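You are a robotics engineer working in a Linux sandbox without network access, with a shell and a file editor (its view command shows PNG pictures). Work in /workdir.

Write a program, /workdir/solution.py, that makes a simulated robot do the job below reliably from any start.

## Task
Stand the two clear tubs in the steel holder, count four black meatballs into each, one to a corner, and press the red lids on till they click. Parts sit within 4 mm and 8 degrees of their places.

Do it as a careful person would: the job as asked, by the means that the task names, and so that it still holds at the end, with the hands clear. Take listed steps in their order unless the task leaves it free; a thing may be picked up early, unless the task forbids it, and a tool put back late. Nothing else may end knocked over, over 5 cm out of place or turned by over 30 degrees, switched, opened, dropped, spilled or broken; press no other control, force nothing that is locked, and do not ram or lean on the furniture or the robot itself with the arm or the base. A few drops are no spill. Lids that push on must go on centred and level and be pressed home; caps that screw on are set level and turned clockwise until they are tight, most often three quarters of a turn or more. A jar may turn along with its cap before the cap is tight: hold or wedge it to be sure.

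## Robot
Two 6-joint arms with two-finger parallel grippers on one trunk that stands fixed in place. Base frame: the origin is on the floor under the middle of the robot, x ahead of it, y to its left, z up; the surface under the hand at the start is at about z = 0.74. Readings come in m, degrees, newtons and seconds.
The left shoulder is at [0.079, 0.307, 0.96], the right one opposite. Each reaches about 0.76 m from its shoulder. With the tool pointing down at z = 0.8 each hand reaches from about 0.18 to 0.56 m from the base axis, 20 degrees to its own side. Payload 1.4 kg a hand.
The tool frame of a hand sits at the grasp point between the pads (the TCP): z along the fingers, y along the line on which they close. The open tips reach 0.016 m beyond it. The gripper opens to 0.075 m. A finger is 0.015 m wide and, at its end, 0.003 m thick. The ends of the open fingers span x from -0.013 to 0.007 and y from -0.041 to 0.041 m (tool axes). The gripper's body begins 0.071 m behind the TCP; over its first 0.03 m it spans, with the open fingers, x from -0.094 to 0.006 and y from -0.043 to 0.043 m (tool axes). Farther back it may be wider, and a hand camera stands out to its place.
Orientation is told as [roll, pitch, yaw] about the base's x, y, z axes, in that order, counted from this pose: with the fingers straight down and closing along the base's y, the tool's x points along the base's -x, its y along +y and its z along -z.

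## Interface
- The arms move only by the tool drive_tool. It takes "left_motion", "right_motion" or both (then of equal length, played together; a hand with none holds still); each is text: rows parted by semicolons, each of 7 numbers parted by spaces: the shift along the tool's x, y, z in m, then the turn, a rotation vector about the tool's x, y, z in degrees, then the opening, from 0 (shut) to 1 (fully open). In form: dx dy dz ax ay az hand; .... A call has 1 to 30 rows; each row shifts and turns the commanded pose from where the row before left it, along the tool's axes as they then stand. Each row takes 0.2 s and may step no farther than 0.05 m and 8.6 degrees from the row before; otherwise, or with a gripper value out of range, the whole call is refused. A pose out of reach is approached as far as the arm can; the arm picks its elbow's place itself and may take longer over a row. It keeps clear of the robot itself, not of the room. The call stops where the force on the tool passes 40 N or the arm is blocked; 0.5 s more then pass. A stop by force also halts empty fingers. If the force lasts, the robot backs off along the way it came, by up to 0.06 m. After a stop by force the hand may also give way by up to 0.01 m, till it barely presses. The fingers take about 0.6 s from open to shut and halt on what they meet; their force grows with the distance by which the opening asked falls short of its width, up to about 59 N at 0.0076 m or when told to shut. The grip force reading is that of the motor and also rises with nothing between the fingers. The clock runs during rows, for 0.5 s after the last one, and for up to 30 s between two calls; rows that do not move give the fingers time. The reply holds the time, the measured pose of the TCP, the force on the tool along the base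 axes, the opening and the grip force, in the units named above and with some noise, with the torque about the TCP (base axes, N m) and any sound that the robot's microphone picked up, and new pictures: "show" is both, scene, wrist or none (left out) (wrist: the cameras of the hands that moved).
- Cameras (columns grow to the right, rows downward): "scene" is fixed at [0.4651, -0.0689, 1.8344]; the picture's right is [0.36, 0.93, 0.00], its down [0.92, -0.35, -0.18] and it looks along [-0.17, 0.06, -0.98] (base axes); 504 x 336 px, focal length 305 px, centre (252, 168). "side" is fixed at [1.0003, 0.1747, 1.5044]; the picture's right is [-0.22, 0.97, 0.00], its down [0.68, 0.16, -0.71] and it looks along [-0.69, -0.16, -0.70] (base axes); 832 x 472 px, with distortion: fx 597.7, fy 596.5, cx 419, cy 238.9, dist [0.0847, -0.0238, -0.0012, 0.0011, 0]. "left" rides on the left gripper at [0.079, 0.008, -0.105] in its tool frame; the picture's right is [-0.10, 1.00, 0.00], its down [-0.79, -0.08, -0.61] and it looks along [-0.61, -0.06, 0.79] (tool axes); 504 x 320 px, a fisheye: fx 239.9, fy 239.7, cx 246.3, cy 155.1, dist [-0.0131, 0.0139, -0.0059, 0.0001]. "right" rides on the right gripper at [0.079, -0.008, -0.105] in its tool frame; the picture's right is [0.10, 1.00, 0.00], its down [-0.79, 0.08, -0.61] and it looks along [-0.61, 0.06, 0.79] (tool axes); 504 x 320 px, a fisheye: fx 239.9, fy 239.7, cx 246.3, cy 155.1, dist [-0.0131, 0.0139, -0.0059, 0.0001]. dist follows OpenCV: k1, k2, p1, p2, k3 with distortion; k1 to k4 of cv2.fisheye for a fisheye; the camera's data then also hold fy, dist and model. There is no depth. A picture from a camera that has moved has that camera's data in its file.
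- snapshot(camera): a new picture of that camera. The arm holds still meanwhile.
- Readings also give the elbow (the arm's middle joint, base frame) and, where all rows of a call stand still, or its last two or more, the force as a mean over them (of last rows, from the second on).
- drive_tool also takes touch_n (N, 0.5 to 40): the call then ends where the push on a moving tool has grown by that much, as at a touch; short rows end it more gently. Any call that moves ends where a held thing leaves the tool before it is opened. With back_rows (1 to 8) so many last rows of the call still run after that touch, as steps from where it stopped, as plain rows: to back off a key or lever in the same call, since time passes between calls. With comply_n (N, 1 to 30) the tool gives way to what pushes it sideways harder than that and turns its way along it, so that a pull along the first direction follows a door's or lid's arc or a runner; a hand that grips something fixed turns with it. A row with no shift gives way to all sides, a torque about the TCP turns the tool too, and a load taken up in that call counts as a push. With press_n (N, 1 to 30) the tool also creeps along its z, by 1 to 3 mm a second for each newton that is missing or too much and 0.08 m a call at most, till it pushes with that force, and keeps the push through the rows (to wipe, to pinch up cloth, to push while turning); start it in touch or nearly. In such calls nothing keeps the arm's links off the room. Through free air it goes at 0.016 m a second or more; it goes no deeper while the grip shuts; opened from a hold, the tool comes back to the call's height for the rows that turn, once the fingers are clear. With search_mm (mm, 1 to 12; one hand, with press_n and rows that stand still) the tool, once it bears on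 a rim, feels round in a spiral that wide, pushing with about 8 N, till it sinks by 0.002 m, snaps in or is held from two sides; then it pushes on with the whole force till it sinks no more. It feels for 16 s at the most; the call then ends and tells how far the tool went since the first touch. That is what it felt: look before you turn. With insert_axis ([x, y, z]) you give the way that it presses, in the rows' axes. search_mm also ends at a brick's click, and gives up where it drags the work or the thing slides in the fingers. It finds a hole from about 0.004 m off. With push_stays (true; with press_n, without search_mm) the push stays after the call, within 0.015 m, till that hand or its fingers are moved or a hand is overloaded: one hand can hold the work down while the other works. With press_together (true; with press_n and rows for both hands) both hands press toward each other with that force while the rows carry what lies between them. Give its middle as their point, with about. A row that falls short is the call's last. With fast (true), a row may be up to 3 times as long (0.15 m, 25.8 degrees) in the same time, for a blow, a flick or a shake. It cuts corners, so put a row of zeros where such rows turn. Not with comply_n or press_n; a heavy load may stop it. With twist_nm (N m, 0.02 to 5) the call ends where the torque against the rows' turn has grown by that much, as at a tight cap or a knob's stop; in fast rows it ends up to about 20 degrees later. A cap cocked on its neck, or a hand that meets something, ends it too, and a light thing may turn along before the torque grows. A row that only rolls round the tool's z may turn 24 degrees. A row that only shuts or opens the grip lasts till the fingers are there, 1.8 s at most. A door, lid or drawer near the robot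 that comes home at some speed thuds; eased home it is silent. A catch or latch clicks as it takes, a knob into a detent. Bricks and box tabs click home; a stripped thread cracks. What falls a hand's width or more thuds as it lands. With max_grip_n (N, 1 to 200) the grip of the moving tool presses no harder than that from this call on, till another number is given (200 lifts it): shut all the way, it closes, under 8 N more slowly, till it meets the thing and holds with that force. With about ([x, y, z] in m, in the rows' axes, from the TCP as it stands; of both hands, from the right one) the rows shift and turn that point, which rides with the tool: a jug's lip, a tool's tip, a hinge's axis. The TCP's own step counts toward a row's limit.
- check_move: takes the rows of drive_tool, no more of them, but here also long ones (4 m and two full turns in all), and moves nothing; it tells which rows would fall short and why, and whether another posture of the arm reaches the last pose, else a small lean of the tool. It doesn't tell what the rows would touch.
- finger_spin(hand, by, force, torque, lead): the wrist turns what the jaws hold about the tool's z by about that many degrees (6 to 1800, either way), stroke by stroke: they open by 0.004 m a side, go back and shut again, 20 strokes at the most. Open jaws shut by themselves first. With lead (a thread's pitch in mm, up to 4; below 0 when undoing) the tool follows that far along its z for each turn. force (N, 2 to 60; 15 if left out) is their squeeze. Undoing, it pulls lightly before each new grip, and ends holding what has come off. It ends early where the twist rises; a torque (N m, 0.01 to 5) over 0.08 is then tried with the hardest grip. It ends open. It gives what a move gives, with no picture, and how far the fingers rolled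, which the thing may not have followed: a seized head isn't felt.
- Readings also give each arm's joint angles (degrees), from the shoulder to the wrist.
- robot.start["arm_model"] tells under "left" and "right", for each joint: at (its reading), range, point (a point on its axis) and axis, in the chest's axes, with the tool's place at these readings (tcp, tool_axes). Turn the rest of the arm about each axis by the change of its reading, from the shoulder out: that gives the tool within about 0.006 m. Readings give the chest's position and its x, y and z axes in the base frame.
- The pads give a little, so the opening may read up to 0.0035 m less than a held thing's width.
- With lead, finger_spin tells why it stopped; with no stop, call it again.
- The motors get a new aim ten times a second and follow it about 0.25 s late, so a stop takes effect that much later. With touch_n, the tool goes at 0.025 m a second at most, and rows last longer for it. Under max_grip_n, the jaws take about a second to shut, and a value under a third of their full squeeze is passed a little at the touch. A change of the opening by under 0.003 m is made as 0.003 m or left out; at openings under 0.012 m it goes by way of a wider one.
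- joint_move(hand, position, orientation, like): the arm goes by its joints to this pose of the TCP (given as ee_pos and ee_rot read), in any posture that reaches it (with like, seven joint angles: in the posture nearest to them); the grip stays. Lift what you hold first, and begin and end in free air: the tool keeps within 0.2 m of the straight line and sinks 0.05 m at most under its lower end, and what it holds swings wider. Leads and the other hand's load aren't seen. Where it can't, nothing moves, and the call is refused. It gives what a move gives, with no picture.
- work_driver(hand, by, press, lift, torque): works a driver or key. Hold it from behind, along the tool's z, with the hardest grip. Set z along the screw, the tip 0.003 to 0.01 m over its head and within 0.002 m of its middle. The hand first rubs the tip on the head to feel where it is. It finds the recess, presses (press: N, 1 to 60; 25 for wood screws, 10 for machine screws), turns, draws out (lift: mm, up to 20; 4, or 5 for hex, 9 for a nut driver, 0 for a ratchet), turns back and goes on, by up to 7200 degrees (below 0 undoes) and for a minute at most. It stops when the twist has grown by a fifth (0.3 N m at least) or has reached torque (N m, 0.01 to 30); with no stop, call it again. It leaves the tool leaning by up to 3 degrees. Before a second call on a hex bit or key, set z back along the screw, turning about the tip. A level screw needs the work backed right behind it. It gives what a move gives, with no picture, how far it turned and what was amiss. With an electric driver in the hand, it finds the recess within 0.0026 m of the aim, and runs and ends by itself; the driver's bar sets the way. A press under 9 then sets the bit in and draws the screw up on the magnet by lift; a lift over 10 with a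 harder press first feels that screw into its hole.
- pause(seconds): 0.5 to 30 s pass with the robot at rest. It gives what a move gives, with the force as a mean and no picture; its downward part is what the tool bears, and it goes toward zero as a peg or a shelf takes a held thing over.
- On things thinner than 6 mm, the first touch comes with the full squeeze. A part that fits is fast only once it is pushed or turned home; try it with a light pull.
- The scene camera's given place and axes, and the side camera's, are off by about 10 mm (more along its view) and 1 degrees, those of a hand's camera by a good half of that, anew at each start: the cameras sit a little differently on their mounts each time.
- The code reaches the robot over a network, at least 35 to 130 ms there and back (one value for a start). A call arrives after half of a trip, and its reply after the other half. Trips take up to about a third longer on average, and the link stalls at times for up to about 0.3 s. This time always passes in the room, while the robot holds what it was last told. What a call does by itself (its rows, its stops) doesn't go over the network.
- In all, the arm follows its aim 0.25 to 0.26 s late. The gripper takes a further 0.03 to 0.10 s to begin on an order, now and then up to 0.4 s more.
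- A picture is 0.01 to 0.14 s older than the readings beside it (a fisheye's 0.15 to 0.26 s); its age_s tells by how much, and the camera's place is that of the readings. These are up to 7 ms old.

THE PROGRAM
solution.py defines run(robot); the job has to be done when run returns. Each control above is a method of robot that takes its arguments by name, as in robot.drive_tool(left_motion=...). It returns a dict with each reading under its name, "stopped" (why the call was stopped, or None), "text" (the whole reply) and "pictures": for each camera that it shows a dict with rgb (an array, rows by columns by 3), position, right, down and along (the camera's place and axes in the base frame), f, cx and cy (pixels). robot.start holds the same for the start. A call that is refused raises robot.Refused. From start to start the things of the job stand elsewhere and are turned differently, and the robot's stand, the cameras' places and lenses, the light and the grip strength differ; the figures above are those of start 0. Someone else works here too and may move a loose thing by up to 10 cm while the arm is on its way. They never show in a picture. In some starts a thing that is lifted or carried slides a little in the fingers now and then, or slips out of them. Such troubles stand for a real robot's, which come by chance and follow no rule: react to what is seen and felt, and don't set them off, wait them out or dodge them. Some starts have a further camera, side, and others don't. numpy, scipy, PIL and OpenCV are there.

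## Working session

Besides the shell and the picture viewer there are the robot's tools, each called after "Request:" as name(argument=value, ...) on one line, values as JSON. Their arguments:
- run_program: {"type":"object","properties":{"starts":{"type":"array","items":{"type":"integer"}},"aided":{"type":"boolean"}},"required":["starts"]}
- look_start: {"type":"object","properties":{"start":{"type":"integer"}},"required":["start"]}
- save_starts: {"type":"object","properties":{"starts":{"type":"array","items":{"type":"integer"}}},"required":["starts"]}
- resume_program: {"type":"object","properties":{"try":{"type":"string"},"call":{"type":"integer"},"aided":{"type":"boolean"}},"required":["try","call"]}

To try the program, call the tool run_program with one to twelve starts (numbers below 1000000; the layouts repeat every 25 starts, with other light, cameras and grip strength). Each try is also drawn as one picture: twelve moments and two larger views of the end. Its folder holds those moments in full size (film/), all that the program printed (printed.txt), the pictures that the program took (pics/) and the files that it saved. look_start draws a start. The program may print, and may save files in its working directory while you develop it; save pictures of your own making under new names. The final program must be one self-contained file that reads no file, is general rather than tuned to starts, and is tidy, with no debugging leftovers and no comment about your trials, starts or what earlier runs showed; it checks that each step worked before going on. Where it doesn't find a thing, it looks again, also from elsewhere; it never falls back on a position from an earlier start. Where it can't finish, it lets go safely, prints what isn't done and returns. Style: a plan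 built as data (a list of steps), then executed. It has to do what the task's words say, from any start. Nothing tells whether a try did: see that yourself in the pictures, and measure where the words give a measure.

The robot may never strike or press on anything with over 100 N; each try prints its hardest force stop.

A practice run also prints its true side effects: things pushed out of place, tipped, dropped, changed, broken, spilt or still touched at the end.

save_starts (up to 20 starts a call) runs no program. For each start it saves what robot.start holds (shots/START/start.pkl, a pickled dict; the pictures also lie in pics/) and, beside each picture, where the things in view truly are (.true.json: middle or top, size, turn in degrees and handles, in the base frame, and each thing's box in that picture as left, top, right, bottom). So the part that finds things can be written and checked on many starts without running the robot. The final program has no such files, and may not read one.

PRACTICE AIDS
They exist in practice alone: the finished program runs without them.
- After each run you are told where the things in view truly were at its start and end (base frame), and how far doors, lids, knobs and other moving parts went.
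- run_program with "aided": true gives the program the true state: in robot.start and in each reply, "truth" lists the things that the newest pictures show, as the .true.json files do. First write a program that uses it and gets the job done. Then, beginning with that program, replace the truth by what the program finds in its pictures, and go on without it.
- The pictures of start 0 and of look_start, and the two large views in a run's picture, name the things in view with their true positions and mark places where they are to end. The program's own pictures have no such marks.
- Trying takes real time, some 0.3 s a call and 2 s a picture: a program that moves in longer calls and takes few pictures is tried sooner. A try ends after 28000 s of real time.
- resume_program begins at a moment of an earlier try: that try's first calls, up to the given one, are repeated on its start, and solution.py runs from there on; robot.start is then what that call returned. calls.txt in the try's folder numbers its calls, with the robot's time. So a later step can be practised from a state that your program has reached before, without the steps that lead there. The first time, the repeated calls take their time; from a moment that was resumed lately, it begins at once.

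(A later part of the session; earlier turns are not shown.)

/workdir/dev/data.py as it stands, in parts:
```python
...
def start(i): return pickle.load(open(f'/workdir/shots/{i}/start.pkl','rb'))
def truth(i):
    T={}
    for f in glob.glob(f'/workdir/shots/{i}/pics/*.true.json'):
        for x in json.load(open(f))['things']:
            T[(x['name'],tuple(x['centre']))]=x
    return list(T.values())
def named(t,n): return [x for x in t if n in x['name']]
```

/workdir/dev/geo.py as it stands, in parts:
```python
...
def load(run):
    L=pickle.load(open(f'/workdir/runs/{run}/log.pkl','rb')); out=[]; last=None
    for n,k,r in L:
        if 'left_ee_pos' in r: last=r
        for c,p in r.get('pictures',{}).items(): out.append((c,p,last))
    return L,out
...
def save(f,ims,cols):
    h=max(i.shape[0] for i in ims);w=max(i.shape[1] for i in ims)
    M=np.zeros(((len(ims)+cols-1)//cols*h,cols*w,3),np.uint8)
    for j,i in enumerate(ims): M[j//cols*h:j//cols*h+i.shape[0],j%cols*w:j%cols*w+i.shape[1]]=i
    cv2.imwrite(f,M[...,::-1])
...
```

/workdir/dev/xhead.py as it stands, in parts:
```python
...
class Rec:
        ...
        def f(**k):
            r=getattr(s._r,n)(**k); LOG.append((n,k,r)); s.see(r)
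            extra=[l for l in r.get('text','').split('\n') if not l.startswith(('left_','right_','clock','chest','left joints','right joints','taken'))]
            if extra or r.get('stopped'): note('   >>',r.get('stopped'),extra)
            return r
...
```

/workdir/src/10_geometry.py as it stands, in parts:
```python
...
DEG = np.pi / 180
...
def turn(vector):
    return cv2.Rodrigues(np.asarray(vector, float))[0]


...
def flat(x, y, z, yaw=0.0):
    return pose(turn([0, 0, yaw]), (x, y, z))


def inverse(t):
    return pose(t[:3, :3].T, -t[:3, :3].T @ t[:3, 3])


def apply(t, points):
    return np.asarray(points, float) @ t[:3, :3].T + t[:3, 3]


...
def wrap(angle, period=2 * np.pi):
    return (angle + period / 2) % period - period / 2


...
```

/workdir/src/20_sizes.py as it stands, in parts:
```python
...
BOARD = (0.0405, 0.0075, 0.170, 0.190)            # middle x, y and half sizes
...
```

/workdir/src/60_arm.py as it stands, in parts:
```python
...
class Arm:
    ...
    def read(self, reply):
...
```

```bash
cd /workdir; cat dev/core.py dev/data.py dev/geo.py dev/xhead.py dev/x3.py dev/poses.py; ls runs runs/005_start16 | head -50; cat runs/005_start16/notes.txt | head -120
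```

```text
import glob as _g, pickle, sys
for _f in sorted(_g.glob('/workdir/src/[0-9]*.py')): exec(compile(open(_f).read(),_f,'exec'))
import geo, data
from geo import save, load
np.set_printoptions(precision=2,suppress=True,linewidth=200)
U=np.array([1e3,1e3,1e3,57.3,57.3,57.3])
def tool_of(r,h): return geo.tool(r,h)
def overlay(view,edges,seen,s=2,im=None,col=(0,255,0),gamma=1):
    if im is None: im=cv2.resize((255*(view.rgb/255)**gamma).astype(np.uint8),None,fx=s,fy=s,interpolation=cv2.INTER_CUBIC)
    for e in edges:
        uv=view.pixels(apply(seen,np.linspace(e.a,e.b,max(3,int(np.linalg.norm(np.subtract(e.a,e.b))/.006)))))
        for u in np.clip(uv,-50,2000): cv2.circle(im,(int(((u[0]+.5)*s-.5)*16),int(((u[1]+.5)*s-.5)*16)),12,col,-1,cv2.LINE_AA,4)
    return im
def bundle(items,make,par,psig,iters=5,tries=20):
    """items: dict(view,seen,doubt,boxes,mask,...); make(par,item,eye)->edges"""
    par0=par.copy()
    for it in range(iters):
        H=np.diag(1/psig**2); g=(par0-par)/psig**2; sup=[]; rs=[]; G={}
        for I in items:
            v=I['view']; m=I.get('mask',v.free); bx=I['boxes'](par) if 'boxes' in I else ()
            f=fit_edges(v,lambda eye:make(par,I,eye),I['seen'],I['doubt'],bx,m,tries); I['fit']=f
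            if f.count<6 or f.support<I.get('min',.3): continue
            sup.append(f.support)
            eye=inverse(f.pose)[:3,3]; E=make(par,I,eye); pc,ow=cut_up(v,E,f.pose,bx,m)
            J,wh,st=edge_peaks(v,E,pc,ow,f.pose,np.eye(6)*1e-12,m)
            bl=1.5 if it<iters-2 else .8
            mt=12*st*np.exp(-.5*(wh/bl)**2); sh=mt/(1+mt.sum(1,keepdims=True)); w=sh.sum(1)/.5*np.array([E[o].weight for o in ow]); r=(sh*wh).sum(1)/(sh.sum(1)+1e-9); rs.append(r[w>.8])
            fr=np.array([np.linalg.norm(p[3]-E[o].a)/np.linalg.norm(np.subtract(E[o].b,E[o].a)) for p,o in zip(pc,ow)])
            K=np.zeros((len(ow),len(par)))
            for k in range(len(par)):
                q=par.copy();q[k]+=1e-5; E2=make(q,I,eye)
                if len(E2)!=len(E): continue
                d=np.array([E2[o].a+t*np.subtract(E2[o].b,E2[o].a) for o,t in zip(ow,fr)])-pc[:,3]
                K[:,k]=(J[:,:3]*d).sum(1)/1e-5
            r=r+J@six_of(inverse(I['seen'])@f.pose)
            Z=G.setdefault(I.get('group',id(I)),[np.linalg.inv(I['doubt']),0,0])
            Z[0]=Z[0]+J.T@(J*w[:,None]); Z[1]=Z[1]+J.T@(K*w[:,None]); Z[2]=Z[2]+J.T@(w*r)
            H+=K.T@(K*w[:,None]); g+=K.T@(w*r)
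        for A,B,a in G.values(): H-=B.T@np.linalg.solve(A,B); g-=B.T@np.linalg.solve(A,a)
        par=par+np.linalg.solve(H,g)
        print(it,len(sup),'support %.2f'%np.mean(sup),'rms %.2f'%np.concatenate(rs).std())
    return par,np.sqrt(np.diag(np.linalg.inv(H)))
import pickle,json,numpy as np,glob,os
def start(i): return pickle.load(open(f'/workdir/shots/{i}/start.pkl','rb'))
def truth(i):
    T={}
    for f in glob.glob(f'/workdir/shots/{i}/pics/*.true.json'):
        for x in json.load(open(f))['things']:
            T[(x['name'],tuple(x['centre']))]=x
    return list(T.values())
def named(t,n): return [x for x in t if n in x['name']]
import numpy as np, cv2, pickle, sys
from scipy.spatial.transform import Rotation as Rot
R0=np.diag([-1.,1,-1])
def rpy2R(r): return Rot.from_euler('xyz',r,degrees=True).as_matrix()@R0
def T_(R=np.eye(3),p=(0,0,0)):
    T=np.eye(4);T[:3,:3]=R;T[:3,3]=p;return T
def Rz(a): return Rot.from_euler('z',a,degrees=True).as_matrix()
def tf(T,P): return np.asarray(P)@T[:3,:3].T+T[:3,3]
def inv(T): return T_(T[:3,:3].T,-T[:3,:3].T@T[:3,3])
def ex(v): return T_(Rot.from_rotvec(v[3:]).as_matrix(),v[:3])
def lg(T): return np.r_[T[:3,3],Rot.from_matrix(T[:3,:3]).as_rotvec()]
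def camT(p):
    R=np.array([p['right'],p['down'],p['along']]).T
    u,_,v=np.linalg.svd(R); return T_(u@v,p['position'])
def proj(p,C):
    x,y,z=C[...,0],C[...,1],C[...,2]; k=p.get('dist')
    if p.get('model')=='fisheye':
        r=np.hypot(x,y)+1e-12; t=np.arctan2(r,z); t2=t*t
        s=t*(1+t2*(k[0]+t2*(k[1]+t2*(k[2]+t2*k[3]))))/r; a,b=x*s,y*s
    else:
        a,b=x/z,y/z
        if k is not None:
            r2=a*a+b*b; s=1+r2*(k[0]+r2*(k[1]+r2*k[4]))
            a,b=a*s+2*k[2]*a*b+k[3]*(r2+2*a*a),b*s+k[2]*(r2+2*b*b)+2*k[3]*a*b
    return np.stack([p['cx']+p['f']*a,p['cy']+p.get('fy',p['f'])*b],-1)
def rect(p,Tc,F,xr,yr,z,res=.0005):
    X,Y=np.meshgrid(np.arange(*xr,res),np.arange(yr[1],yr[0],-res))
    uv=proj(p,tf(inv(Tc)@F,np.stack([X,Y,X*0+z],-1))).astype(np.float32)
    return cv2.remap(p['rgb'],uv[...,0],uv[...,1],cv2.INTER_CUBIC)
def load(run):
    L=pickle.load(open(f'/workdir/runs/{run}/log.pkl','rb')); out=[]; last=None
    for n,k,r in L:
        if 'left_ee_pos' in r: last=r
        for c,p in r.get('pictures',{}).items(): out.append((c,p,last))
    return L,out
def tool(r,h): return T_(rpy2R(r[h+'_ee_rot']),r[h+'_ee_pos'])
def save(f,ims,cols):
    h=max(i.shape[0] for i in ims);w=max(i.shape[1] for i in ims)
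    M=np.zeros(((len(ims)+cols-1)//cols*h,cols*w,3),np.uint8)
    for j,i in enumerate(ims): M[j//cols*h:j//cols*h+i.shape[0],j%cols*w:j%cols*w+i.shape[1]]=i
    cv2.imwrite(f,M[...,::-1])
class Arm:
    def __init__(s,m):
        k=[0,1,3,4,5,6]; s.at=np.radians(m['at'])[k]; s.pt=np.array(m['point'])[k]+[0,0,.96]; s.ax=np.array(m['axis'])[k]; s.ax/=np.linalg.norm(s.ax,axis=1)[:,None]
        R=np.array(m['tool_axes']).T;u,_,v=np.linalg.svd(R); s.T=T_(u@v,np.array(m['tcp'])+[0,0,.96]); s.rng=np.radians(m['range'])[k]
    def fk(s,q,jac=False):
        T=np.eye(4);A=[];P=[]
        for a,p,d in zip(s.ax,s.pt,q-s.at):
            A.append(T[:3,:3]@a);P.append(tf(T,p))
            R=Rot.from_rotvec(a*d).as_matrix();T=T@T_(R,p-R@p)
        T=T@s.T
        if jac: A=np.array(A);return T,np.vstack([np.cross(A,T[:3,3]-np.array(P)).T,A.T])
        return T
    def ik(s,G,q):
        for i in range(30):
            T,J=s.fk(q,True); e=np.r_[G[:3,3]-T[:3,3],Rot.from_matrix(G[:3,:3]@T[:3,:3].T).as_rotvec()]
            q=q+np.linalg.solve(J.T@J+1e-6*np.eye(6),J.T@e)
        return q
def qof(r,h): return np.radians(r[h+'_joint angles'])[[0,1,3,4,5,6]]
np.set_printoptions(precision=2,suppress=True,linewidth=200)
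import pickle, traceback
LOG=[]; NOTES=[]; OUT=open('notes.txt','w')
U=np.array([1e3,1e3,1e3,57.3,57.3,57.3])
np.set_printoptions(precision=1,suppress=True,linewidth=200)
def note(*a): print('[%d]'%(len(LOG)-1),*a,file=OUT,flush=True)
class Rec:
    def __init__(s,r): s._r=r; s.start=r.start; s.Refused=r.Refused; s.truth={}; LOG.append(('start',{},r.start)); s.see(r.start)
    def see(s,r):
        if r.get('truth'): s.truth=r['truth']
    def __getattr__(s,n):
        def f(**k):
            r=getattr(s._r,n)(**k); LOG.append((n,k,r)); s.see(r)
            extra=[l for l in r.get('text','').split('\n') if not l.startswith(('left_','right_','clock','chest','left joints','right joints','taken'))]
            if extra or r.get('stopped'): note('   >>',r.get('stopped'),extra)
            return r
        return f
def dump(): pickle.dump(LOG,open('log.pkl','wb'))
def hand_at(at,yaw,pitch=0): return pose(turn([0,0,yaw*DEG])@turn([0,-pitch*DEG,0])@TOOL_DOWN,at)
def run(robot):
    robot=Rec(robot)
    try: go(robot)
    finally: dump()
def go(robot):
    H=[t for t in robot.truth if t['name']=='tub holder'][0]['centre']; F=flat(H[0],H[1],.75,-135*DEG)
    L,A=Arm(robot,'left'),Arm(robot,'right')
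    for a in(L,A): a.station=F
    def things(n):
        robot.snapshot(camera='side')
        return [(apply(inverse(F),t['centre']),t['yaw']+135,t['tilt']) for t in robot.truth if n in t['name']]
    def show(n): note(n,[((p*1e3).round(1).tolist(),y,t) for p,y,t in things(n)])
    L.swing(L.reach(inverse(F)@hand_at([.25,.42,1.0],20))[0][0])
    A.swing(A.reach(inverse(F)@hand_at([.3,-.4,1.0],0))[0][0])
    note(A.find_mount(),six_of(inverse(A.told_mount)@A.mount)*U)
    def look():
        p=A.pose; v=A.picture(); ok=A.register(v); note('look',ok,np.r_[A.pose[:3,3]-p[:3,3],turn_of(A.pose[:3,:3]@p[:3,:3].T)]*U); return v
    def to(g,**k):
        n=len(LOG); s=A.settle(g,**k); note('settle',len(LOG)-n,s,six_of(inverse(A.pose)@g)*U,'F',A.force)
    def sw(g):
        q,room=A.reach(g); A.swing(q[0]); note('swing',np.degrees(room),six_of(inverse(A.pose)@g)*U)
    for g in(hand_at([0,0,.16],150),hand_at([-.02,0,.12],100),hand_at([0,0,.12],200)): sw(g); look()
    # tub
    p,y,t=max(things('portion'),key=lambda x:x[0][0]); y=180+wrap(y,90)
    sw(hand_at([*p[:2],.075],y)); look(); to(hand_at([*p[:2],.058],y)); look(); to(hand_at([*p[:2],.058],y))
    to(hand_at([*p[:2],.031],y),tries=2); look()
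    A.set_fingers(0,12); note('grip',A.opening,A.reply['right_grasp_force']); look(); show('portion')
    to(hand_at([*p[:2],.07],y),tries=1); look(); show('portion')
    P=POCKETS[1]
    sw(hand_at([*P,.07],180)); look(); to(hand_at([*P,.056],180)); look(); to(hand_at([*P,.056],180)); show('portion')
    to(hand_at([*P,.039],180),tries=2,speed=.03); look(); show('portion')
    A.set_fingers(.075,200); look(); show('portion')
    to(hand_at([*P,.08],180),tries=1); look(); show('portion')
    T=min(things('portion'),key=lambda x:np.linalg.norm(x[0][:2]-P))[0]
    # balls
    balls=sorted([b[0] for b in things('ball') if b[0][2]>.0135],key=lambda b:-b[0])
    for b,c,h,yaw in zip(balls,((1,1),(-1,-1),(1,-1),(-1,1)),(.05,.05,.05,.05),(150,150,150,150)):
        A.set_fingers(.042)
        sw(hand_at([*b[:2],.085],yaw)); look(); to(hand_at([*b[:2],.05],yaw)); look()
        to(hand_at([*b[:2],b[2]+.010],yaw),tries=2); A.set_fingers(0,5); note('grip',A.opening,A.reply['right_grasp_force']); look()
        to(hand_at([*b[:2],.085],yaw),tries=1)
        xy=T[:2]+np.array(c)*.016
        sw(hand_at([*xy,.085],yaw)); look(); to(hand_at([*xy,.07],yaw)); look(); to(hand_at([*xy,.057],yaw));
        near=lambda: note('   in tub',[((q[0]-T)*1e3).round(1).tolist()+[q[2]] for q in things('ball') if np.linalg.norm(q[0][:2]-T[:2])<.05])
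        near(); A.set_fingers(.036); look(); near()
        to(hand_at([*xy,.085],yaw),tries=1)
    look(); show('portion'); near()
    # lid
    T=min(things('portion'),key=lambda x:np.linalg.norm(x[0][:2]-P)); ty=wrap(T[1],90); T=T[0]
    p,y,t=max(things('lid'),key=lambda x:x[0][1]); y=180+wrap(y,90)
    A.set_fingers(.04)
    sw(hand_at([*p[:2],.085],y)); look(); to(hand_at([*p[:2],.055],y)); look(); to(hand_at([*p[:2],.055],y))
    to(hand_at([*p[:2],.027],y),tries=3); look()
    A.set_fingers(0,30); note('grip',A.opening,A.reply['right_grasp_force']); look(); show('lid')
    to(hand_at([*p[:2],.09],y),tries=1); look(); show('lid')
    top=PLATE_TOP+.034+.027
    sw(hand_at([*T[:2],.09],180+ty)); look(); to(hand_at([*T[:2],top+.006],180+ty)); look(); to(hand_at([*T[:2],top+.006],180+ty)); show('lid')
    to(hand_at([*T[:2],top-.003],180+ty),tries=1,speed=.02); look(); show('lid'); show('portion')
    for n in(8,15,25):
        A.send([],6,press_n=n); note('press',n,A.pose[:3,3]*1e3,A.force); show('lid')
    A.set_fingers(.04,200); note(A.pose[:3,3]*1e3)
    to(hand_at([*T[:2],.11],180+ty),tries=3); look(); show('lid'); show('portion'); near()
    note(np.degrees(A.friction),np.degrees(A.droop))
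from core import *
import core
def mount_of(p,r,h):
    v=View(p); mount=inverse(tool_of(r,h))@v.told
    D=np.diag(np.square([.004,.004,.007,.007,.007,.007])); C=carry_over(mount)
    f=fit_edges(v,lambda e:gripper_edges(h,r[h+'_gripper_width']),inverse(mount),C@D@C.T,mask=v.lens)
    return inverse(f.pose)
def station(i):
    b=data.named(data.truth(i),'holder')[0]['centre']
    k=np.round((np.array(b[:2])-[.4293,-.0472])/.035355); return flat(*(np.array([.4293,-.0472])+k*.035355),.75,-135*DEG)
items=[]
for run,i in(('004_start1',1),('004_start7',7),('004_start16',16),('003_start6',6)):
    L,P=load(run); F=station(i)
    for h in('left','right'):
        Q=[x for x in P if x[0]==h]; mount=mount_of(Q[0][1],Q[0][2],h); nominal=inverse(tool_of(Q[0][2],h))@View(Q[0][1]).told
        for c,p,r in Q[6 if i!=6 else 2:]:
            v=View(p); v.free=gripper_mask(v,mount,r[h+'_gripper_width'])
            tool=inverse(F)@v.told@inverse(nominal); v.pose=tool@mount
            C=carry_over(pose(None,tool[:3,3]+[0,0,.08])); D=C@spread(.012,.01,4,3)@C.T
            seen=inverse(v.pose); best=None
            for e in label_ends(v,PLATE_TOP):
                for ee in(e,e[::-1]):
                    o=pin_to_label(v,seen,D,ee)
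                    if o[2]<25 and(best is None or o[2]<best[2]): best=o
            I=dict(view=v,seen=seen,doubt=D,h=h,r=r,run=run,mount=mount,tool=tool,F=F,model=L[0][2]['arm_model'][h],label=best is not None)
            if best: f=fit_edges(v,station_edges,best[0],best[1],holder_boxes()); I.update(seen=f.pose,doubt=spread(.003,.003,.7,.7)); I['fit']=f; items.append(I)

pickle.dump([dict(h=I['h'],run=I['run'],q=geo.qof(I['r'],I['h']),r={k:v for k,v in I['r'].items() if k not in('pictures',)},model=I['model'],F=I['F'],read=I['F']@I['tool'],true=I['F']@inverse(I['fit'].pose)@inverse(I['mount']),cov=I['fit'].doubt,sup=I['fit'].support) for I in items],open('/tmp/poses.pkl','wb'))
runs:
003_start6
004_start1
004_start16
004_start7
005_start16

runs/005_start16:
calls.txt
film
film.png
log.pkl
notes.txt
pics
printed.txt
solution.py
[6] True [ 3.7  3.   3.1 -0.4  0.1  0.2]
[7] swing [1.3] [ 0.3 -1.9  3.3  0.1  0.6  0.2]
[8] look True [ 0.5 -4.3  1.3  0.5  0.8 -4.3]
[9] swing [11.] [-1.6  1.8  0.7 -0.3 -0.   0.4]
[10] look True [-2.2  0.4  0.   0.1 -0.2 -0.2]
[11] swing [11.7] [-1.1  0.4 -3.1  0.3 -0.2  0. ]
[12] look True [ 1.9  1.2 -0.4 -0.2  0.4  0.7]
[14] swing [30.4] [ 0.2 -0.2 -1.4  0.1  0.  -0. ]
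[15] look True [ 0.1 -1.8 -0.8  0.6  0.2 -0.3]
[17] settle 2 None [-0.1 -0.3  0.2 -0.2  0.1 -0.4] F [ 0.6 -0.8  0.4]
[18] look True [ 0.  -0.3  0.2 -0.2 -0.1 -0.1]
[19] settle 1 None [-0.4 -0.3 -0.4 -0.  -0.1 -0.1] F [-0.4 -1.   1.5]
[21] settle 2 None [ 0.7  0.3 -0.1  0.1  0.2  0. ] F [-2.8 -0.1 -0.7]
[22] look True [ 0.1  1.  -1.2  0.3 -0.  -0. ]
[23] grip 0.0655 8.4
[24] look True [-0.   0.2  0.2  0.   0.  -0.1]
[25] portion [([-98.3, -113.8, 17.0], 272.0, 0), ([50.2, -118.1, 17.0], 0.0, 0)]
[26] settle 1 None [-2.2  0.6 -2.  -0.1 -0.3 -0.2] F [ 0.4  0.8 -2.2]
[27] look True [ 0.5 -0.8  0.4 -0.2  0.1  0.1]
[28] portion [([-98.3, -113.8, 17.0], 272.0, 0), ([53.7, -120.2, 55.0], 0.0, 1)]
[29] swing [29.6] [-0.3  2.9  2.2 -0.5 -0.  -0.4]
[30] look True [ 0.6  2.5  1.1 -0.3  0.1  0.1]
[34] settle 4 None [-2.1 -1.  -2.   0.1 -0.1  0.1] F [0.1 0.6 2.3]
[35] look True [-0.7 -1.   0.3  0.3 -0.2 -0.2]
[38] settle 3 None [0.1 0.2 0.7 0.1 0.  0. ] F [ 4.  -1.6  0.3]
[39] portion [([-98.3, -113.8, 17.0], 272.0, 0), ([50.2, 9.2, 39.0], 0.0, 4)]
[41] settle 2 None [ 0.9  0.5  3.5 -0.2  0.2  0. ] F [-0.3 -2.   3.2]
[42] look True [ 0.  -0.1 -0.2  0.  -0.   0.1]
[43] portion [([-98.3, -113.8, 17.0], 272.0, 0), ([48.8, 9.2, 25.0], 0.0, 1)]
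[45] look True [ 0.1  0.2 -0.4 -0.2 -0.  -0.1]
[46] portion [([-98.3, -113.8, 17.0], 272.0, 0), ([48.8, 9.2, 25.0], 0.0, 0)]
[47] settle 1 None [ 0.1  0.4 -3.1  0.2 -0.3 -0. ] F [ 0.6  0.3 -1.8]
[48] look True [ 0.6  0.8  0.3 -0.3  0.3  0. ]
[49] portion [([-98.3, -113.8, 17.0], 272.0, 0), ([48.8, 9.2, 25.0], 0.0, 0)]
[53] swing [16.7] [-1.9  3.7 -5.  -0.2 -0.5 -0.3]
[54] look True [ 1.8  0.6  1.2  0.5  0.3 -0.2]
[58] settle 4 None [-1.1 -0.1 -2.5  0.  -0.2 -0.1] F [0.2 0.1 1. ]
[59] look True [-1.1 -0.6 -2.  -0.2  0.3 -0.1]
[61] settle 2 None [ 0.4 -0.7  1.5  0.2  0.2  0.1] F [-4.2  2.1 -0.8]
[62] grip 0.028 5.7
[63] look True [ 0.2  0.6 -0.4  0.1 -0.   0.1]
[64] settle 1 None [-2.4  0.1 -3.3 -0.  -0.6 -0. ] F [ 1.1 -0.2 -1.2]
[65] swing [27.9] [ 2.3 -2.   2.1  0.2  0.2  0. ]
[66] look True [-0.6 -1.   2.  -0.3 -0.3  0. ]
[70] settle 4 None [-0.2 -0.1 -0.7 -0.  -0.   0. ] F [-1.2 -0.5  0.4]
[71] look True [ 0.1  0.7 -0.4 -0.   0.  -0.1]
[75] settle 4 None [-1.   0.8  1.1 -0.1 -0.2  0.1] F [-1.7  2.   8.3]
[76]    in tub [[18.4, 15.6, 22.0, 1]]
[78] look True [ 0.3  0.1  0.5  0.2 -0.2  0.1]
[79]    in tub [[17.7, 16.3, -2.0, 1]]
[80] settle 1 None [ 0.4 -0.6 -0.1  0.   0.4  0.3] F [-0.  -1.1 -1.7]
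[82] swing [-57.3] [-9.   3.4  4.5 -0.2  2.1 -0.3]
[83] look True [ 0.9  0.6 -0.1  0.2  0.2  0. ]
[87] settle 4 None [ 6.   0.2  0.7 -0.   4.5  0.2] F [-2.5  1.9 -0.4]
[88] look True [ 0.5 -0.9 -2.  -0.3 -0.3  0. ]
[90] settle 2 None [-7.5  0.1 -0.9 -0.   0.   0. ] F [-2.1  0.3 -0.9]
[91] grip 0.027 3.7
[92] look True [-1.1  1.1  1.1  0.4  0.3 -0.2]
[93] settle 1 None [  9.4   0.3 -17.6   0.1   6.7  -0.1] F [-2.6  1.5 -0.6]
[94] swing [24.1] [ -2.9   0.2 -15.1  -0.6  -2.3   0.3]
[95] look True [ 0.1 -1.4  1.5 -0.1  0.  -0. ]
[99] settle 4 None [-1.5  0.9 -7.  -0.2 -0.7 -0.2] F [-4.9  0.8 -0.7]
[100] look True [ 1.  -0.2  0.2 -0.   0.1 -0. ]
[104] settle 4 None [-3.2  1.1  1.1 -0.2 -0.8 -0.1] F [2.1 1.1 9.2]
[105]    in tub [[-17.7, -13.4, 23.0, 1], [17.7, 16.3, -2.0, 0]]
[107] look True [-0.2 -1.6  0.7 -0.2  0.1 -0. ]
[108]    in tub [[-15.6, -24.0, 3.0, 43], [17.0, 8.5, 13.0, 19]]
[109] settle 1 None [ 4.5 -1.   4.9  0.2  0.3 -0.1] F [-0.  -0.8 -2.5]
[111] swing [-57.3] [-91.9   6.7 -16.2  -0.1   0.5  -0.1]
[112] look True [ 0.2  1.8 -2.9 -0.1  0.   0.1]
[116] settle 4 None [-86.6   6.6 -24.   -0.2   0.7   0. ] F [-0.7  1.  -0.4]
[117] look True [ 1.1 -1.   0.4  0.1 -0.3  0.1]
[119] settle 2 None [-85.9   5.7  -5.3  -0.2   0.4   0.1] F [-1.3 -0.4 10.1]
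[120] grip 0.0008 2.7
[121] look True [-0.   1.8  0.7  0.1  0.1 -0.3]
[122] settle 1 None [-70.3   3.4 -14.    0.8   6.2   0.1] F [-0.7  1.4 -0.6]
[123] swing [29.9] [-1.6  0.5 -8.  -0.2 -0.9 -0.2]
[124] look True [-0.5 -1.9  1.2  0.1 -0.  -0. ]
[128] settle 4 None [-13.6   4.5   1.4  -1.1  -3.4  -0.3] F [-2.7  0.6 -0.7]
[129] look True [-0.5 -0.2  0.1  0.   0.   0.1]
[133] settle 4 None [-9.4  2.6 -0.9 -0.7 -2.4 -0. ] F [-4.1  1.3 -1.5]
[134]    in tub [[-15.6, -15.6, -1.0, 1], [18.4, 12.7, -2.0, 1]]
[136] look True [ 0.4  1.3  0.1 -0.   0.   0.1]
[137]    in tub [[-4.9, -17.7, 15.0, 35], [22.6, 12.7, 7.0, 20]]
[138] settle 1 None [ 3.9  0.4  9.9 -0.2  0.2  0.1] F [ 1.   0.7 -1.8]
[140] swing [-57.3] [-85.8  14.4 -11.8   0.2   0.5  -0.2]
[141] look True [ 1.1  0.5 -4.1 -0.6 -0.4  0.1]
[145] settle 4 None [-70.   12.   -6.5   0.5   3.2  -0.1] F [-4.5  1.3 -1.3]
[146] look True [ 1.6 -0.9 -0.5  0.1 -0.2  0. ]
[148] settle 2 None [-78.6  12.3  -5.2   0.1   0.6   0.2] F [-1.8 -0.9 11.3]
[149] grip 0.0375 4.3
[150] look True [-0.5  0.5  1.  -0.   0.  -0.1]
[151] settle 1 None [-73.3  12.3 -33.2   1.    3.   -0.4] F [-4.2  1.  -1.1]
[152] swing [22.8] [ 0.8  6.4 -9.5 -1.3  0.  -0.1]
[153] look True [-1.   2.1 -1.1  0.1  0.3  0.3]
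[157] settle 4 None [ 2.3  8.3  1.1 -2.9  0.9  0.1] F [-4.1  5.4  1.8]
[158] look True [-0.4  0.5  1.3  0.1 -0.   0.1]
[162] settle 4 None [ 5.9 12.5  2.2 -3.5  1.6 -0.2] F [-3.   8.9  4.4]
[163]    in tub [[-18.4, -22.6, 0.0, 43], [17.0, 7.1, 5.0, 9]]
[165] look False [ 1.1 -3.3 -0.4 -0.  -0.3 -0.4]
[166]    in tub [[12.7, -24.0, 2.0, 5]]
[167] settle 1 None [ -7.3 -11.3  -0.    2.3  -2.8  -0.1] F [ 0.2 -0.9 -1.1]
[168] look False [ 0.1 -0.2  0.2 -0.  -0.   0. ]
[169] portion [([-98.3, -113.8, 17.0], 272.0, 0), ([41.0, -32.5, 40.0], -6.0, 32)]
[170]    in tub [[9.2, -33.2, 20.0, 40]]
[174] swing [40.6] [ -8.9 -10.   -7.3   1.9  -2.6   0. ]
[175] look True [-1.2  0.3  0.3 -0.2  0.4  0.2]
[179] settle 4 None [ 5.9 -6.4  7.1  2.5  0.5 -0.5] F [ 0.2 -0.4 -1.5]
[180] look True [-0.8  0.3 -1.4  0.7 -0.1 -0.3]
[184] settle 4 None [ 2.6 -4.5  1.1 -0.1  0.2  1. ] F [-2.8  0.6 -0.5]
[187] settle 3 None [-8.3 -2.2 -1.7  0.8 -2.1 -0.2] F [-0.6 -0.2  0.4]
[188] look True [-0.3  0.3  0.3 -0.3  0.   0.1]
[189] grip 0.0208 28.4
[190] look True [ 0.2  0.2  0.   0.  -0.  -0.1]
[191] lid [([161.9, -81.3, 12.0], 0.0, 0), ([163.3, 46.0, 13.0], 0.0, 0)]
[192] settle 1 None [ 2.1 -6.7  2.   1.5 -0.1  0.2] F [ 0.7  0.6 -2.6]
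[193] look True [ 0.6 -0.9  1.2 -0.5 -0.1  0.1]
[194] lid [([161.9, -81.3, 12.0], 0.0, 0), ([151.3, 39.6, 79.0], 0.0, 2)]
[195] swing [25.7] [-3.2 -0.2  1.9 -0.4 -0.5  0.5]
[196] look False [ 0.1  0.9 -0.7  0.4 -0.  -0.2]
```

View /workdir/start0/pics/000_side.png

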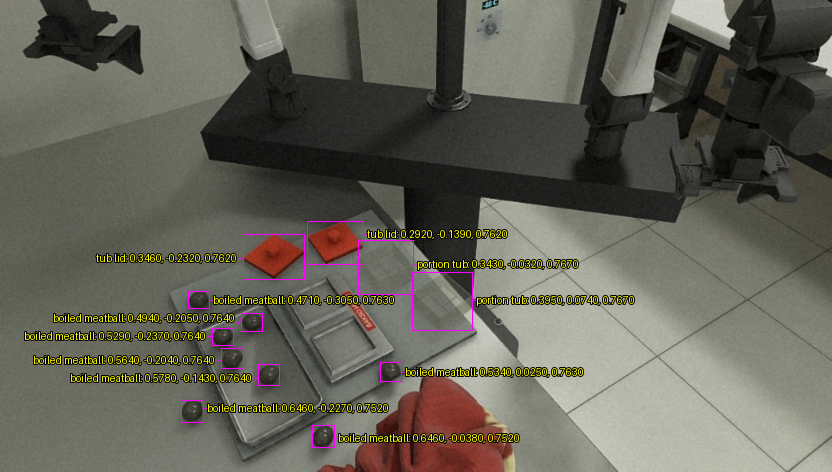

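```bash
cd /workdir/dev; cat > lay.py <<'E'
from core import *
def station(i):
    b=data.named(data.truth(i),'holder')[0]['centre']
    k=np.round((np.array(b[:2])-[.4293,-.0472])/.035355); return flat(*(np.array([.4293,-.0472])+k*.035355),.75,-135*DEG)
if __name__=='__main__':
  for i in range(25):
    F=station(i); T=data.truth(i); f=lambda t:(apply(inverse(F),t['centre'])*1e3).round().astype(int).tolist()
    print(i,F[:2,3].round(3),'tub',[f(t)+[int(wrap(t['yaw']+135,90)),t['tilt']] for t in data.named(T,'portion')],'lid',[f(t)+[int(wrap(t['yaw']+135,90)),t['tilt']] for t in data.named(T,'lid')])
    print('    ',' '.join('%d,%d,%d'%tuple(f(t)) for t in data.named(T,'ball')))
  print(set(t['name'] for i in range(25) for t in data.truth(i)))
  print(data.named(data.truth(0),'shirt'))
E
OMP_NUM_THREADS=1 python lay.py; python - <<'E'
import pickle
s=pickle.load(open('/workdir/shots/0/start.pkl','rb'))
print(s.keys()); print(s['arm_model']['right'])
E
```

```text
dict_keys(['stopped', 'text', 'clock', 'left_ee_pos', 'left_ee_rot', 'left_wrist_force', 'left_wrist_torque', 'left_gripper_width', 'left_grasp_force', 'left_joint angles', 'left_elbow', 'right_ee_pos', 'right_ee_rot', 'right_wrist_force', 'right_wrist_torque', 'right_gripper_width', 'right_grasp_force', 'right_joint angles', 'right_elbow', 'chest position', 'chest axes', 'pictures', 'arm_model'])
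{'at': [-44.22, 4.56, 0.0, 90.34, 85.07, 90.82, -43.65], 'range': [[-148.0, 173.0], [-88.0, 118.0], [0.0, 0.0], [2.0, 175.0], [-88.0, 88.0], [2.0, 178.0], [-118.0, 118.0]], 'point': [[0.06, -0.3, -0.0409], [0.0744, -0.3139, 0.0], [0.0744, -0.3139, 0.0], [0.0894, -0.3286, 0.2632], [0.268, -0.5024, 0.302], [0.2964, -0.53, 0.228], [0.2677, -0.5028, 0.1927]], 'axis': [[0.0, 0.0, 1.0], [0.6974, 0.7167, 0.0], [0.0, 0.0, 0.0], [0.6974, 0.7167, 0.0], [0.6974, 0.7167, 0.0], [-0.7167, 0.6974, -0.0005], [-0.0096, -0.0106, -0.9999]], 'slides': [False, False, False, False, False, False, False], 'tcp': [0.2225, -0.5038, 0.0622], 'tool_axes': [[-0.9999, 0.0099, 0.0095], [0.0098, 0.9999, -0.0107], [-0.0096, -0.0106, -0.9999]]}Traceback (most recent call last):
  File "/workdir/dev/lay.py", line 7, in <module>
    F=station(i); T=data.truth(i); f=lambda t:(apply(inverse(F),t['centre'])*1e3).round().astype(int).tolist()
  File "/workdir/dev/lay.py", line 3, in station
    b=data.named(data.truth(i),'holder')[0]['centre']
      ~~~~~~~~~~~~~~~~~~~~~~~~~~~~~~~~~~^^^
IndexError: list index out of range
```

```bash
cd /workdir/dev; cat > v1.py <<'E'
from core import *
ims=[]
for run in ('004_start1','004_start7','004_start16'):
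    L,P=load(run)
    S=[p for c,p,r in P if c=='scene']
    print(len(S))
    ims.append(cv2.resize(S[-1]['rgb'],None,fx=2,fy=2,interpolation=cv2.INTER_CUBIC))
ims.append(cv2.resize(data.start(13)['pictures']['scene']['rgb'],None,fx=2,fy=2,interpolation=cv2.INTER_CUBIC))
save('/tmp/a.png',ims,2)
E
python v1.py
```

```text
2
2
2
```

View /tmp/a.png

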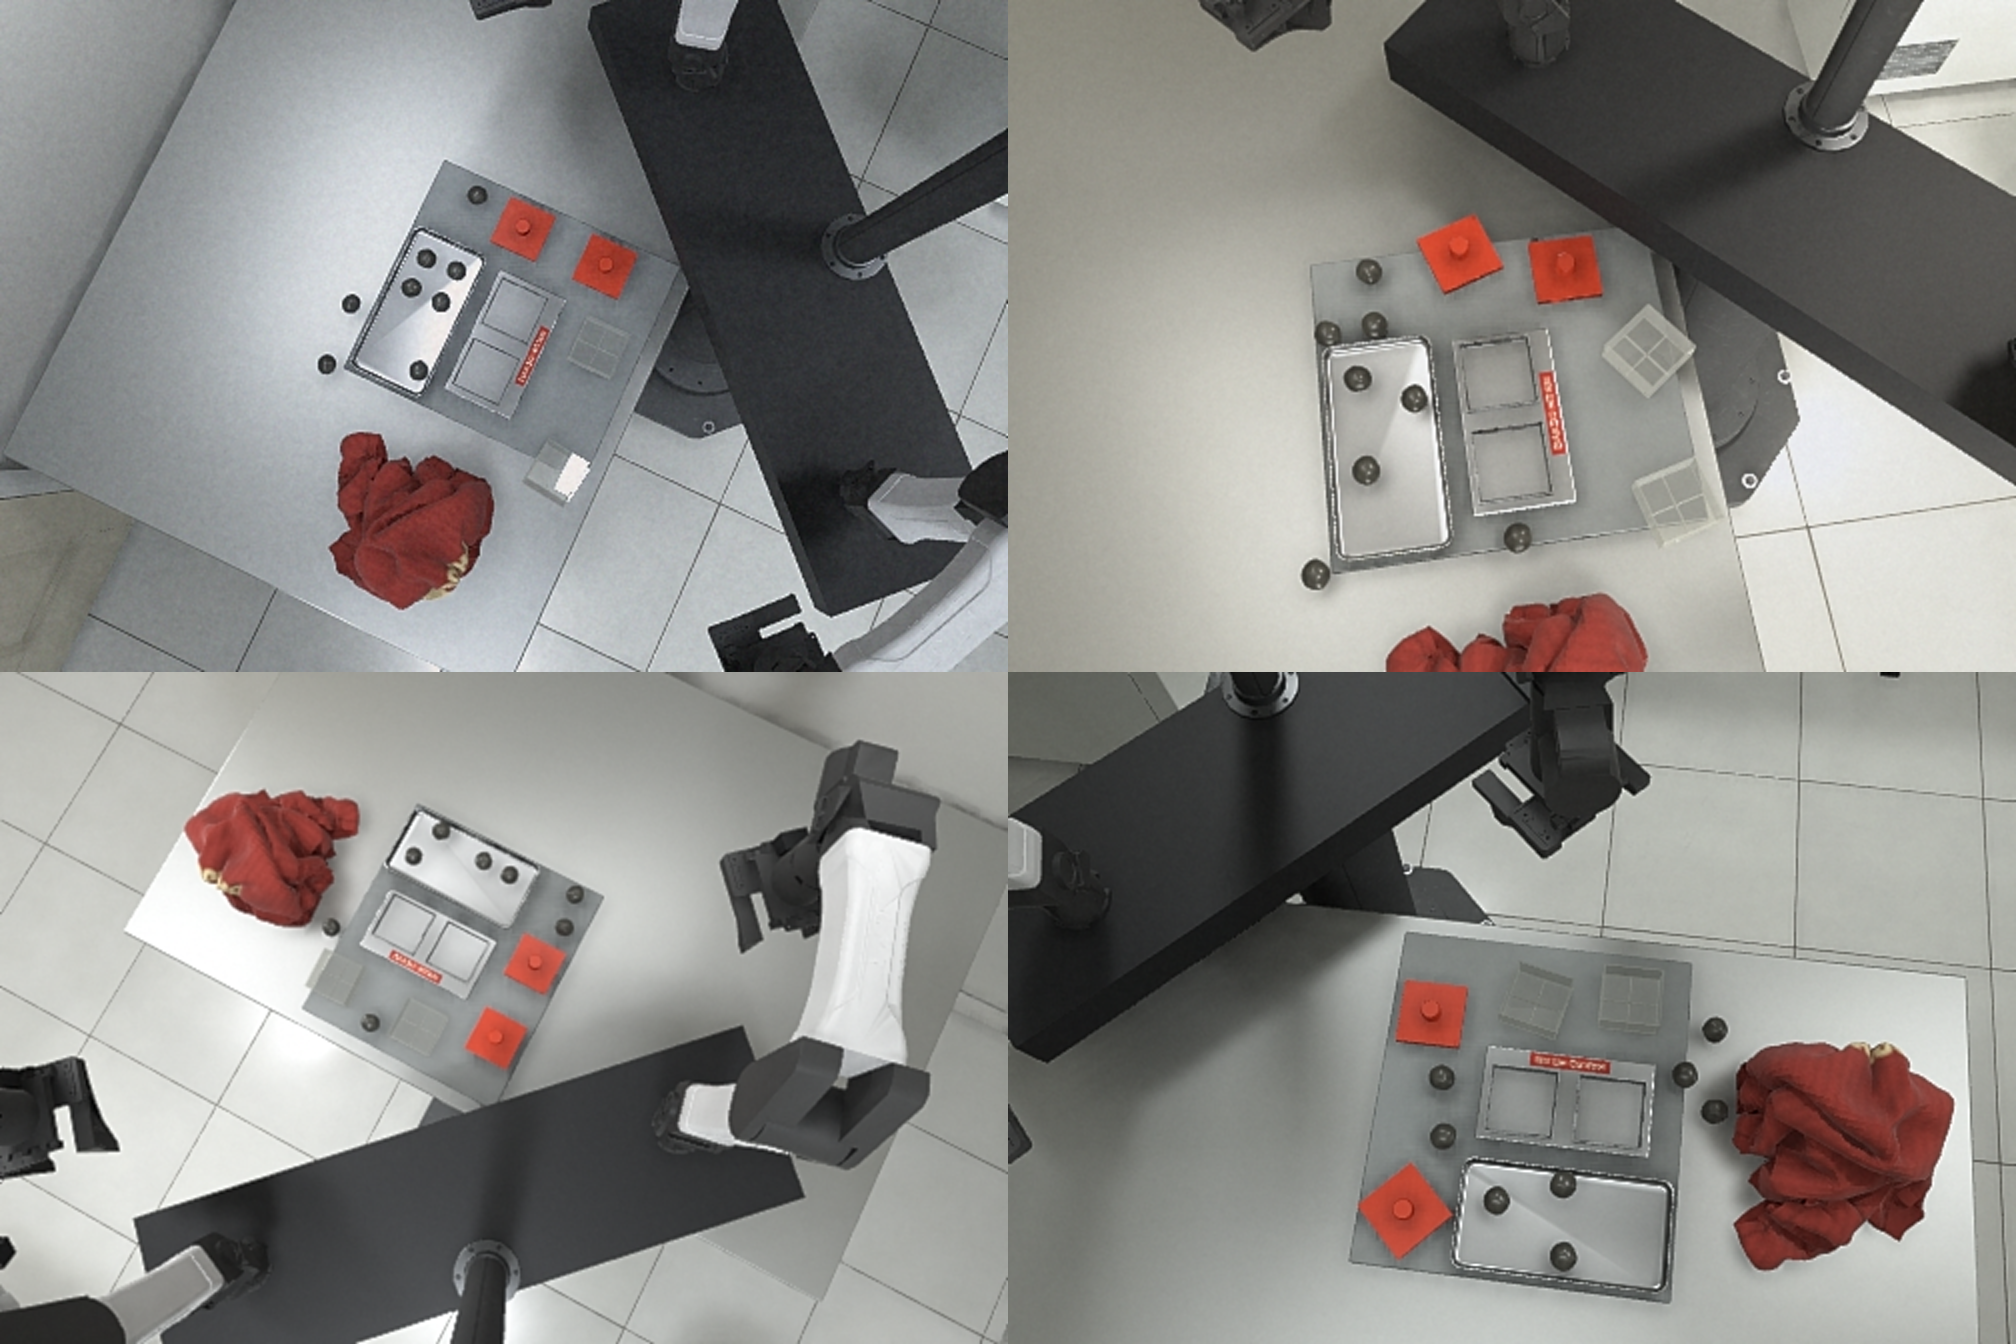

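```bash
cd /workdir/dev; cat > lay.py <<'E'
from core import *
def station(i):
    T=data.truth(i); h=data.named(T,'holder')
    if h: b=h[0]['centre']
    else:
        c=[t for t in T if 'board' in t['name'] or 'station' in t['name']][0]['centre']; b=np.array(c[:2])-turn([0,0,-135*DEG])[:2,:2]@BOARD[:2]
    k=np.round((np.array(b[:2])-[.4293,-.0472])/.035355); return flat(*(np.array([.4293,-.0472])+k*.035355),.75,-135*DEG)
if __name__=='__main__':
  print(set(t['name'] for i in range(25) for t in data.truth(i)))
  for i in range(25):
    F=station(i); T=data.truth(i); f=lambda t:(apply(inverse(F),t['centre'])*1e3).round().astype(int).tolist()
    print(i,F[:2,3].round(3),'tub',[f(t)+[int(wrap(t['yaw']+135,90)),t['tilt']] for t in data.named(T,'portion')],'lid',[f(t)+[int(wrap(t['yaw']+135,90)),t['tilt']] for t in data.named(T,'lid')])
    print('    ',' '.join('%d,%d,%d'%tuple(f(t)) for t in data.named(T,'ball')))
  print(data.named(data.truth(0),'shirt'))
E
OMP_NUM_THREADS=1 python lay.py
```

```text
{'boiled meatball', 'grey work board', 'red t-shirt', 'tub holder', 'portion tub', 'tub lid'}Traceback (most recent call last):
  File "/workdir/dev/lay.py", line 11, in <module>
    F=station(i); T=data.truth(i); f=lambda t:(apply(inverse(F),t['centre'])*1e3).round().astype(int).tolist()
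  File "/workdir/dev/lay.py", line 6, in station
    c=[t for t in T if 'board' in t['name'] or 'station' in t['name']][0]['centre']; b=np.array(c[:2])-turn([0,0,-135*DEG])[:2,:2]@BOARD[:2]
      ~~~~~~~~~~~~~~~~~~~~~~~~~~~~~~~~~~~~~~~~~~~~~~~~~~~~~~~~~~~~~~~~^^^
IndexError: list index out of range
```

```bash
cd /workdir/dev; ls ../shots/0/pics; python - <<'E'
import data
for i in range(25):
    T=data.truth(i); print(i,len(T),[n for n in('holder','board','shirt') if not data.named(T,n)],end='; ')
E
```

```text
000_left.json
000_left.png
000_left.true.json
000_right.json
000_right.png
000_right.true.json
000_scene.json
000_scene.png
000_scene.true.json
000_side.json
000_side.png
000_side.true.json
0 12 ['holder', 'board', 'shirt']; 1 15 []; 2 15 []; 3 14 ['shirt']; 4 15 []; 5 15 []; 6 15 []; 7 15 []; 8 14 ['shirt']; 9 15 []; 10 14 ['shirt']; 11 15 []; 12 15 []; 13 14 ['shirt']; 14 15 []; 15 14 ['shirt']; 16 15 []; 17 15 []; 18 14 ['shirt']; 19 15 []; 20 15 []; 21 15 []; 22 14 ['shirt']; 23 14 ['shirt']; 24 15 []; 
```

```bash
cd /workdir/dev; python - <<'E'
s=open('lay.py').read()
s=s.replace("""    if h: b=h[0]['centre']
    else:
        c=[t for t in T if 'board' in t['name'] or 'station' in t['name']][0]['centre']; b=np.array(c[:2])-turn([0,0,-135*DEG])[:2,:2]@BOARD[:2]
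""","""    b=h[0]['centre'] if h else (.4646,-.0826)
""").replace("data.truth(0),'shirt'","data.truth(1),'shirt'")
open('lay.py','w').write(s)
E
OMP_NUM_THREADS=1 python lay.py
```

```text
{'tub holder', 'grey work board', 'tub lid', 'red t-shirt', 'boiled meatball', 'portion tub'}
0 [ 0.47 -0.08] tub [[-61, -160, 17, 6, 0], [50, -122, 17, 0, 0]] lid [[162, -82, 12, 0, 0], [190, 22, 12, 22, 0]]
     -160,97,2 153,162,13 -26,230,2 66,107,14 -37,123,14 -125,-27,13 16,156,14 64,155,14
1 [ 0.43 -0.05] tub [[-135, -141, 16, -6, 15], [50, -122, 17, 0, 0]] lid [[162, -82, 12, 0, 0], [162, 48, 12, 0, 0]]
     -87,95,14 -134,220,3 15,108,14 65,107,14 -41,227,3 178,128,13 16,155,14 63,155,14
2 [ 0.43 -0.05] tub [[-112, -109, 17, -6, 0], [42, -156, 17, 23, 0]] lid [[162, -82, 12, 0, 0], [162, 48, 12, 0, 0]]
     -85,112,14 142,164,13 15,108,14 66,108,14 -103,171,14 -35,154,14 16,155,14 63,155,14
3 [ 0.43 -0.19] tub [[-90, -116, 17, 11, 0], [23, -136, 17, 2, 0]] lid [[162, -82, 12, 0, 0], [164, 64, 12, 6, 0]]
     -86,112,14 -179,37,1 15,108,14 66,108,14 191,-13,13 -170,-35,3 177,157,13 63,155,14
4 [ 0.43 -0.12] tub [[-108, -163, 17, 5, 0], [40, -136, 17, -31, 0]] lid [[162, -81, 12, 0, 0], [184, 48, 12, 37, 0]]
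     -81,217,3 191,148,13 -87,138,14 65,107,14 -72,-95,13 120,150,13 -145,14,3 64,154,14
5 [ 0.43 -0.12] tub [[-85, -134, 17, -44, 0], [50, -122, 17, 0, 0]] lid [[162, -81, 12, 0, 0], [162, 49, 12, 0, 0]]
     -172,-24,1 -32,112,14 29,97,14 137,119,13 -87,153,14 -35,154,14 -162,201,3 198,134,13
6 [ 0.39 -0.08] tub [[-60, -122, 17, 0, 0], [50, -122, 17, 0, 0]] lid [[162, -82, 12, 0, 0], [193, 19, 12, -34, 0]]
     -143,-55,3 -121,-174,13 161,154,13 65,108,14 -124,44,13 -55,106,14 -4,125,14 64,155,14
7 [ 0.39 -0.08] tub [[-111, -150, 17, 14, 0], [50, -152, 17, 36, 0]] lid [[162, -82, 12, 0, 0], [198, 31, 12, 19, 0]]
     -123,13,13 34,99,14 121,131,13 186,132,13 -129,213,3 -36,154,14 118,182,13 64,155,14
8 [ 0.5  -0.12] tub [[-50, -162, 17, 11, 0], [62, -150, 17, -43, 0]] lid [[163, -82, 12, 0, 0], [198, 27, 12, 3, 0]]
     -172,26,1 -32,112,14 -37,-86,13 151,145,13 -87,153,14 10,167,14 128,23,13 64,154,14
9 [ 0.43 -0.05] tub [[-59, -122, 17, 0, 0], [26, -109, 17, 7, 0]] lid [[162, -82, 12, 0, 0], [149, 75, 12, -8, 0]]
     -160,-173,3 -166,46,3 -127,-103,13 197,150,13 -87,153,14 144,-14,13 -31,94,14 63,155,14
10 [ 0.5  -0.12] tub [[-78, -113, 17, 15, 0], [58, -163, 17, 22, 0]] lid [[163, -82, 12, 0, 0], [190, 64, 12, 44, 0]]
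     -22,-201,3 -32,112,14 -128,57,13 65,108,14 -68,219,3 -89,157,14 52,162,14 135,178,13
11 [0.5  0.02] tub [[-60, -122, 17, 0, 0], [48, -159, 17, 16, 0]] lid [[162, -82, 12, 0, 0], [162, 48, 12, 0, 0]]
     -4,112,14 -152,-144,3 78,164,14 58,-86,13 -75,248,1 174,172,13 -143,212,3 162,117,13
12 [ 0.39 -0.08] tub [[-81, -152, 17, -8, 0], [50, -122, 17, 0, 0]] lid [[162, -82, 12, 0, 0], [188, 35, 12, -15, 0]]
     -148,71,3 -33,111,14 -164,183,1 65,108,14 -128,-12,13 -51,171,14 151,120,13 64,155,14
13 [ 0.54 -0.01] tub [[-60, -122, 17, 0, 0], [46, -108, 17, -13, 0]] lid [[162, -81, 12, 0, 0], [158, 138, 12, -44, 0]]
     -14,165,14 -127,-43,13 128,56,13 -163,-8,3 139,-9,13 -6,92,14 63,117,14 -158,-102,2
14 [ 0.43 -0.19] tub [[-96, -124, 17, -28, 0], [51, -152, 17, 15, 0]] lid [[162, -82, 12, 0, 0], [162, 48, 12, 0, 0]]
     -94,134,14 -167,46,1 -20,240,3 66,108,14 -83,218,3 -11,109,14 155,127,13 63,155,14
15 [ 0.47 -0.01] tub [[-70, -146, 17, 35, 0], [76, -152, 17, 5, 0]] lid [[163, -82, 12, 0, 0], [163, 48, 12, 0, 0]]
     -36,101,14 -67,214,3 15,108,14 66,107,14 -122,25,13 42,-84,13 -147,208,3 184,162,13
16 [ 0.43 -0.05] tub [[-98, -114, 17, 2, 0], [50, -122, 17, 0, 0]] lid [[162, -82, 12, 0, 0], [162, 48, 12, 0, 0]]
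     -85,112,14 -150,-47,3 -19,-151,13 168,174,13 -66,168,14 178,119,13 16,155,14 63,155,14
17 [ 0.43 -0.05] tub [[-128, -135, 17, -20, 0], [50, -121, 17, 0, 0]] lid [[178, -43, 12, -5, 0], [162, 48, 12, 0, 0]]
     64,100,14 -127,55,13 15,108,14 -48,-198,3 -82,240,1 -100,111,14 136,131,13 63,155,14
18 [ 0.47 -0.15] tub [[-60, -122, 17, 0, 0], [50, -122, 17, 0, 0]] lid [[162, -82, 12, 0, 0], [174, 59, 12, 10, 0]]
     -145,18,2 -33,112,14 -127,-93,13 66,108,14 -165,-42,3 -35,153,14 15,156,14 174,156,13
19 [ 0.43 -0.05] tub [[-90, -128, 17, -2, 0], [50, -122, 17, 0, 0]] lid [[155, -70, 12, 1, 0], [162, 48, 12, 0, 0]]
     -46,92,14 -151,-51,3 15,108,14 65,107,14 -87,153,14 -35,154,14 151,139,13 -168,19,3
20 [ 0.47 -0.15] tub [[-60, -122, 17, 0, 0], [61, -136, 17, -15, 0]] lid [[162, -82, 12, 0, 0], [176, 11, 12, 14, 0]]
     -169,16,1 -33,112,14 15,108,14 182,137,13 -155,182,2 -35,153,14 15,156,14 -170,-100,3
21 [ 0.47 -0.08] tub [[-98, -167, 17, -8, 0], [50, -122, 17, 0, 0]] lid [[162, -82, 12, 0, 0], [181, 39, 12, 9, 0]]
     -85,112,14 -13,98,14 -33,-89,13 66,107,14 -144,-101,3 183,145,13 -85,237,1 64,155,14
22 [ 0.47 -0.08] tub [[-60, -122, 17, 0, 0], [50, -122, 17, 0, 0]] lid [[173, -58, 12, 1, 0], [156, 73, 12, 1, 0]]
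     -168,2,3 -33,112,14 16,108,14 142,146,13 -87,153,14 -35,153,14 16,156,14 64,155,14
23 [ 0.5  -0.12] tub [[-63, -160, 17, -17, 0], [67, -139, 17, -14, 0]] lid [[163, -82, 12, 0, 0], [164, 31, 12, 24, 0]]
     -177,129,1 2,91,14 80,172,14 65,108,14 161,173,13 -53,135,14 -92,218,3 154,123,13
24 [ 0.39 -0.08] tub [[-107, -148, 17, -22, 0], [55, -106, 17, -12, 0]] lid [[162, -82, 12, 0, 0], [150, 152, 12, 10, 0]]
     -168,26,1 -33,111,14 -10,251,1 65,108,14 131,12,13 -58,171,14 160,78,13 64,155,14
[{'name': 'red t-shirt', 'centre': [0.632, 0.148, 0.784], 'corners': [[0.624, 0.246, 0.801], [0.518, 0.134, 0.743], [0.691, -0.002, 0.747], [0.764, 0.136, 0.742]], 'top_z': 0.884, 'own_corners': [[0.572, 0.076, 0.743], [0.626, 0.169, 0.742], [0.667, 0.0, 0.752], [0.541, 0.141, 0.741]], 'lies_open': 0.12, 'neck': [0.733, 0.203, 0.745], 'box': [225, 152, 321, 238]}]
```

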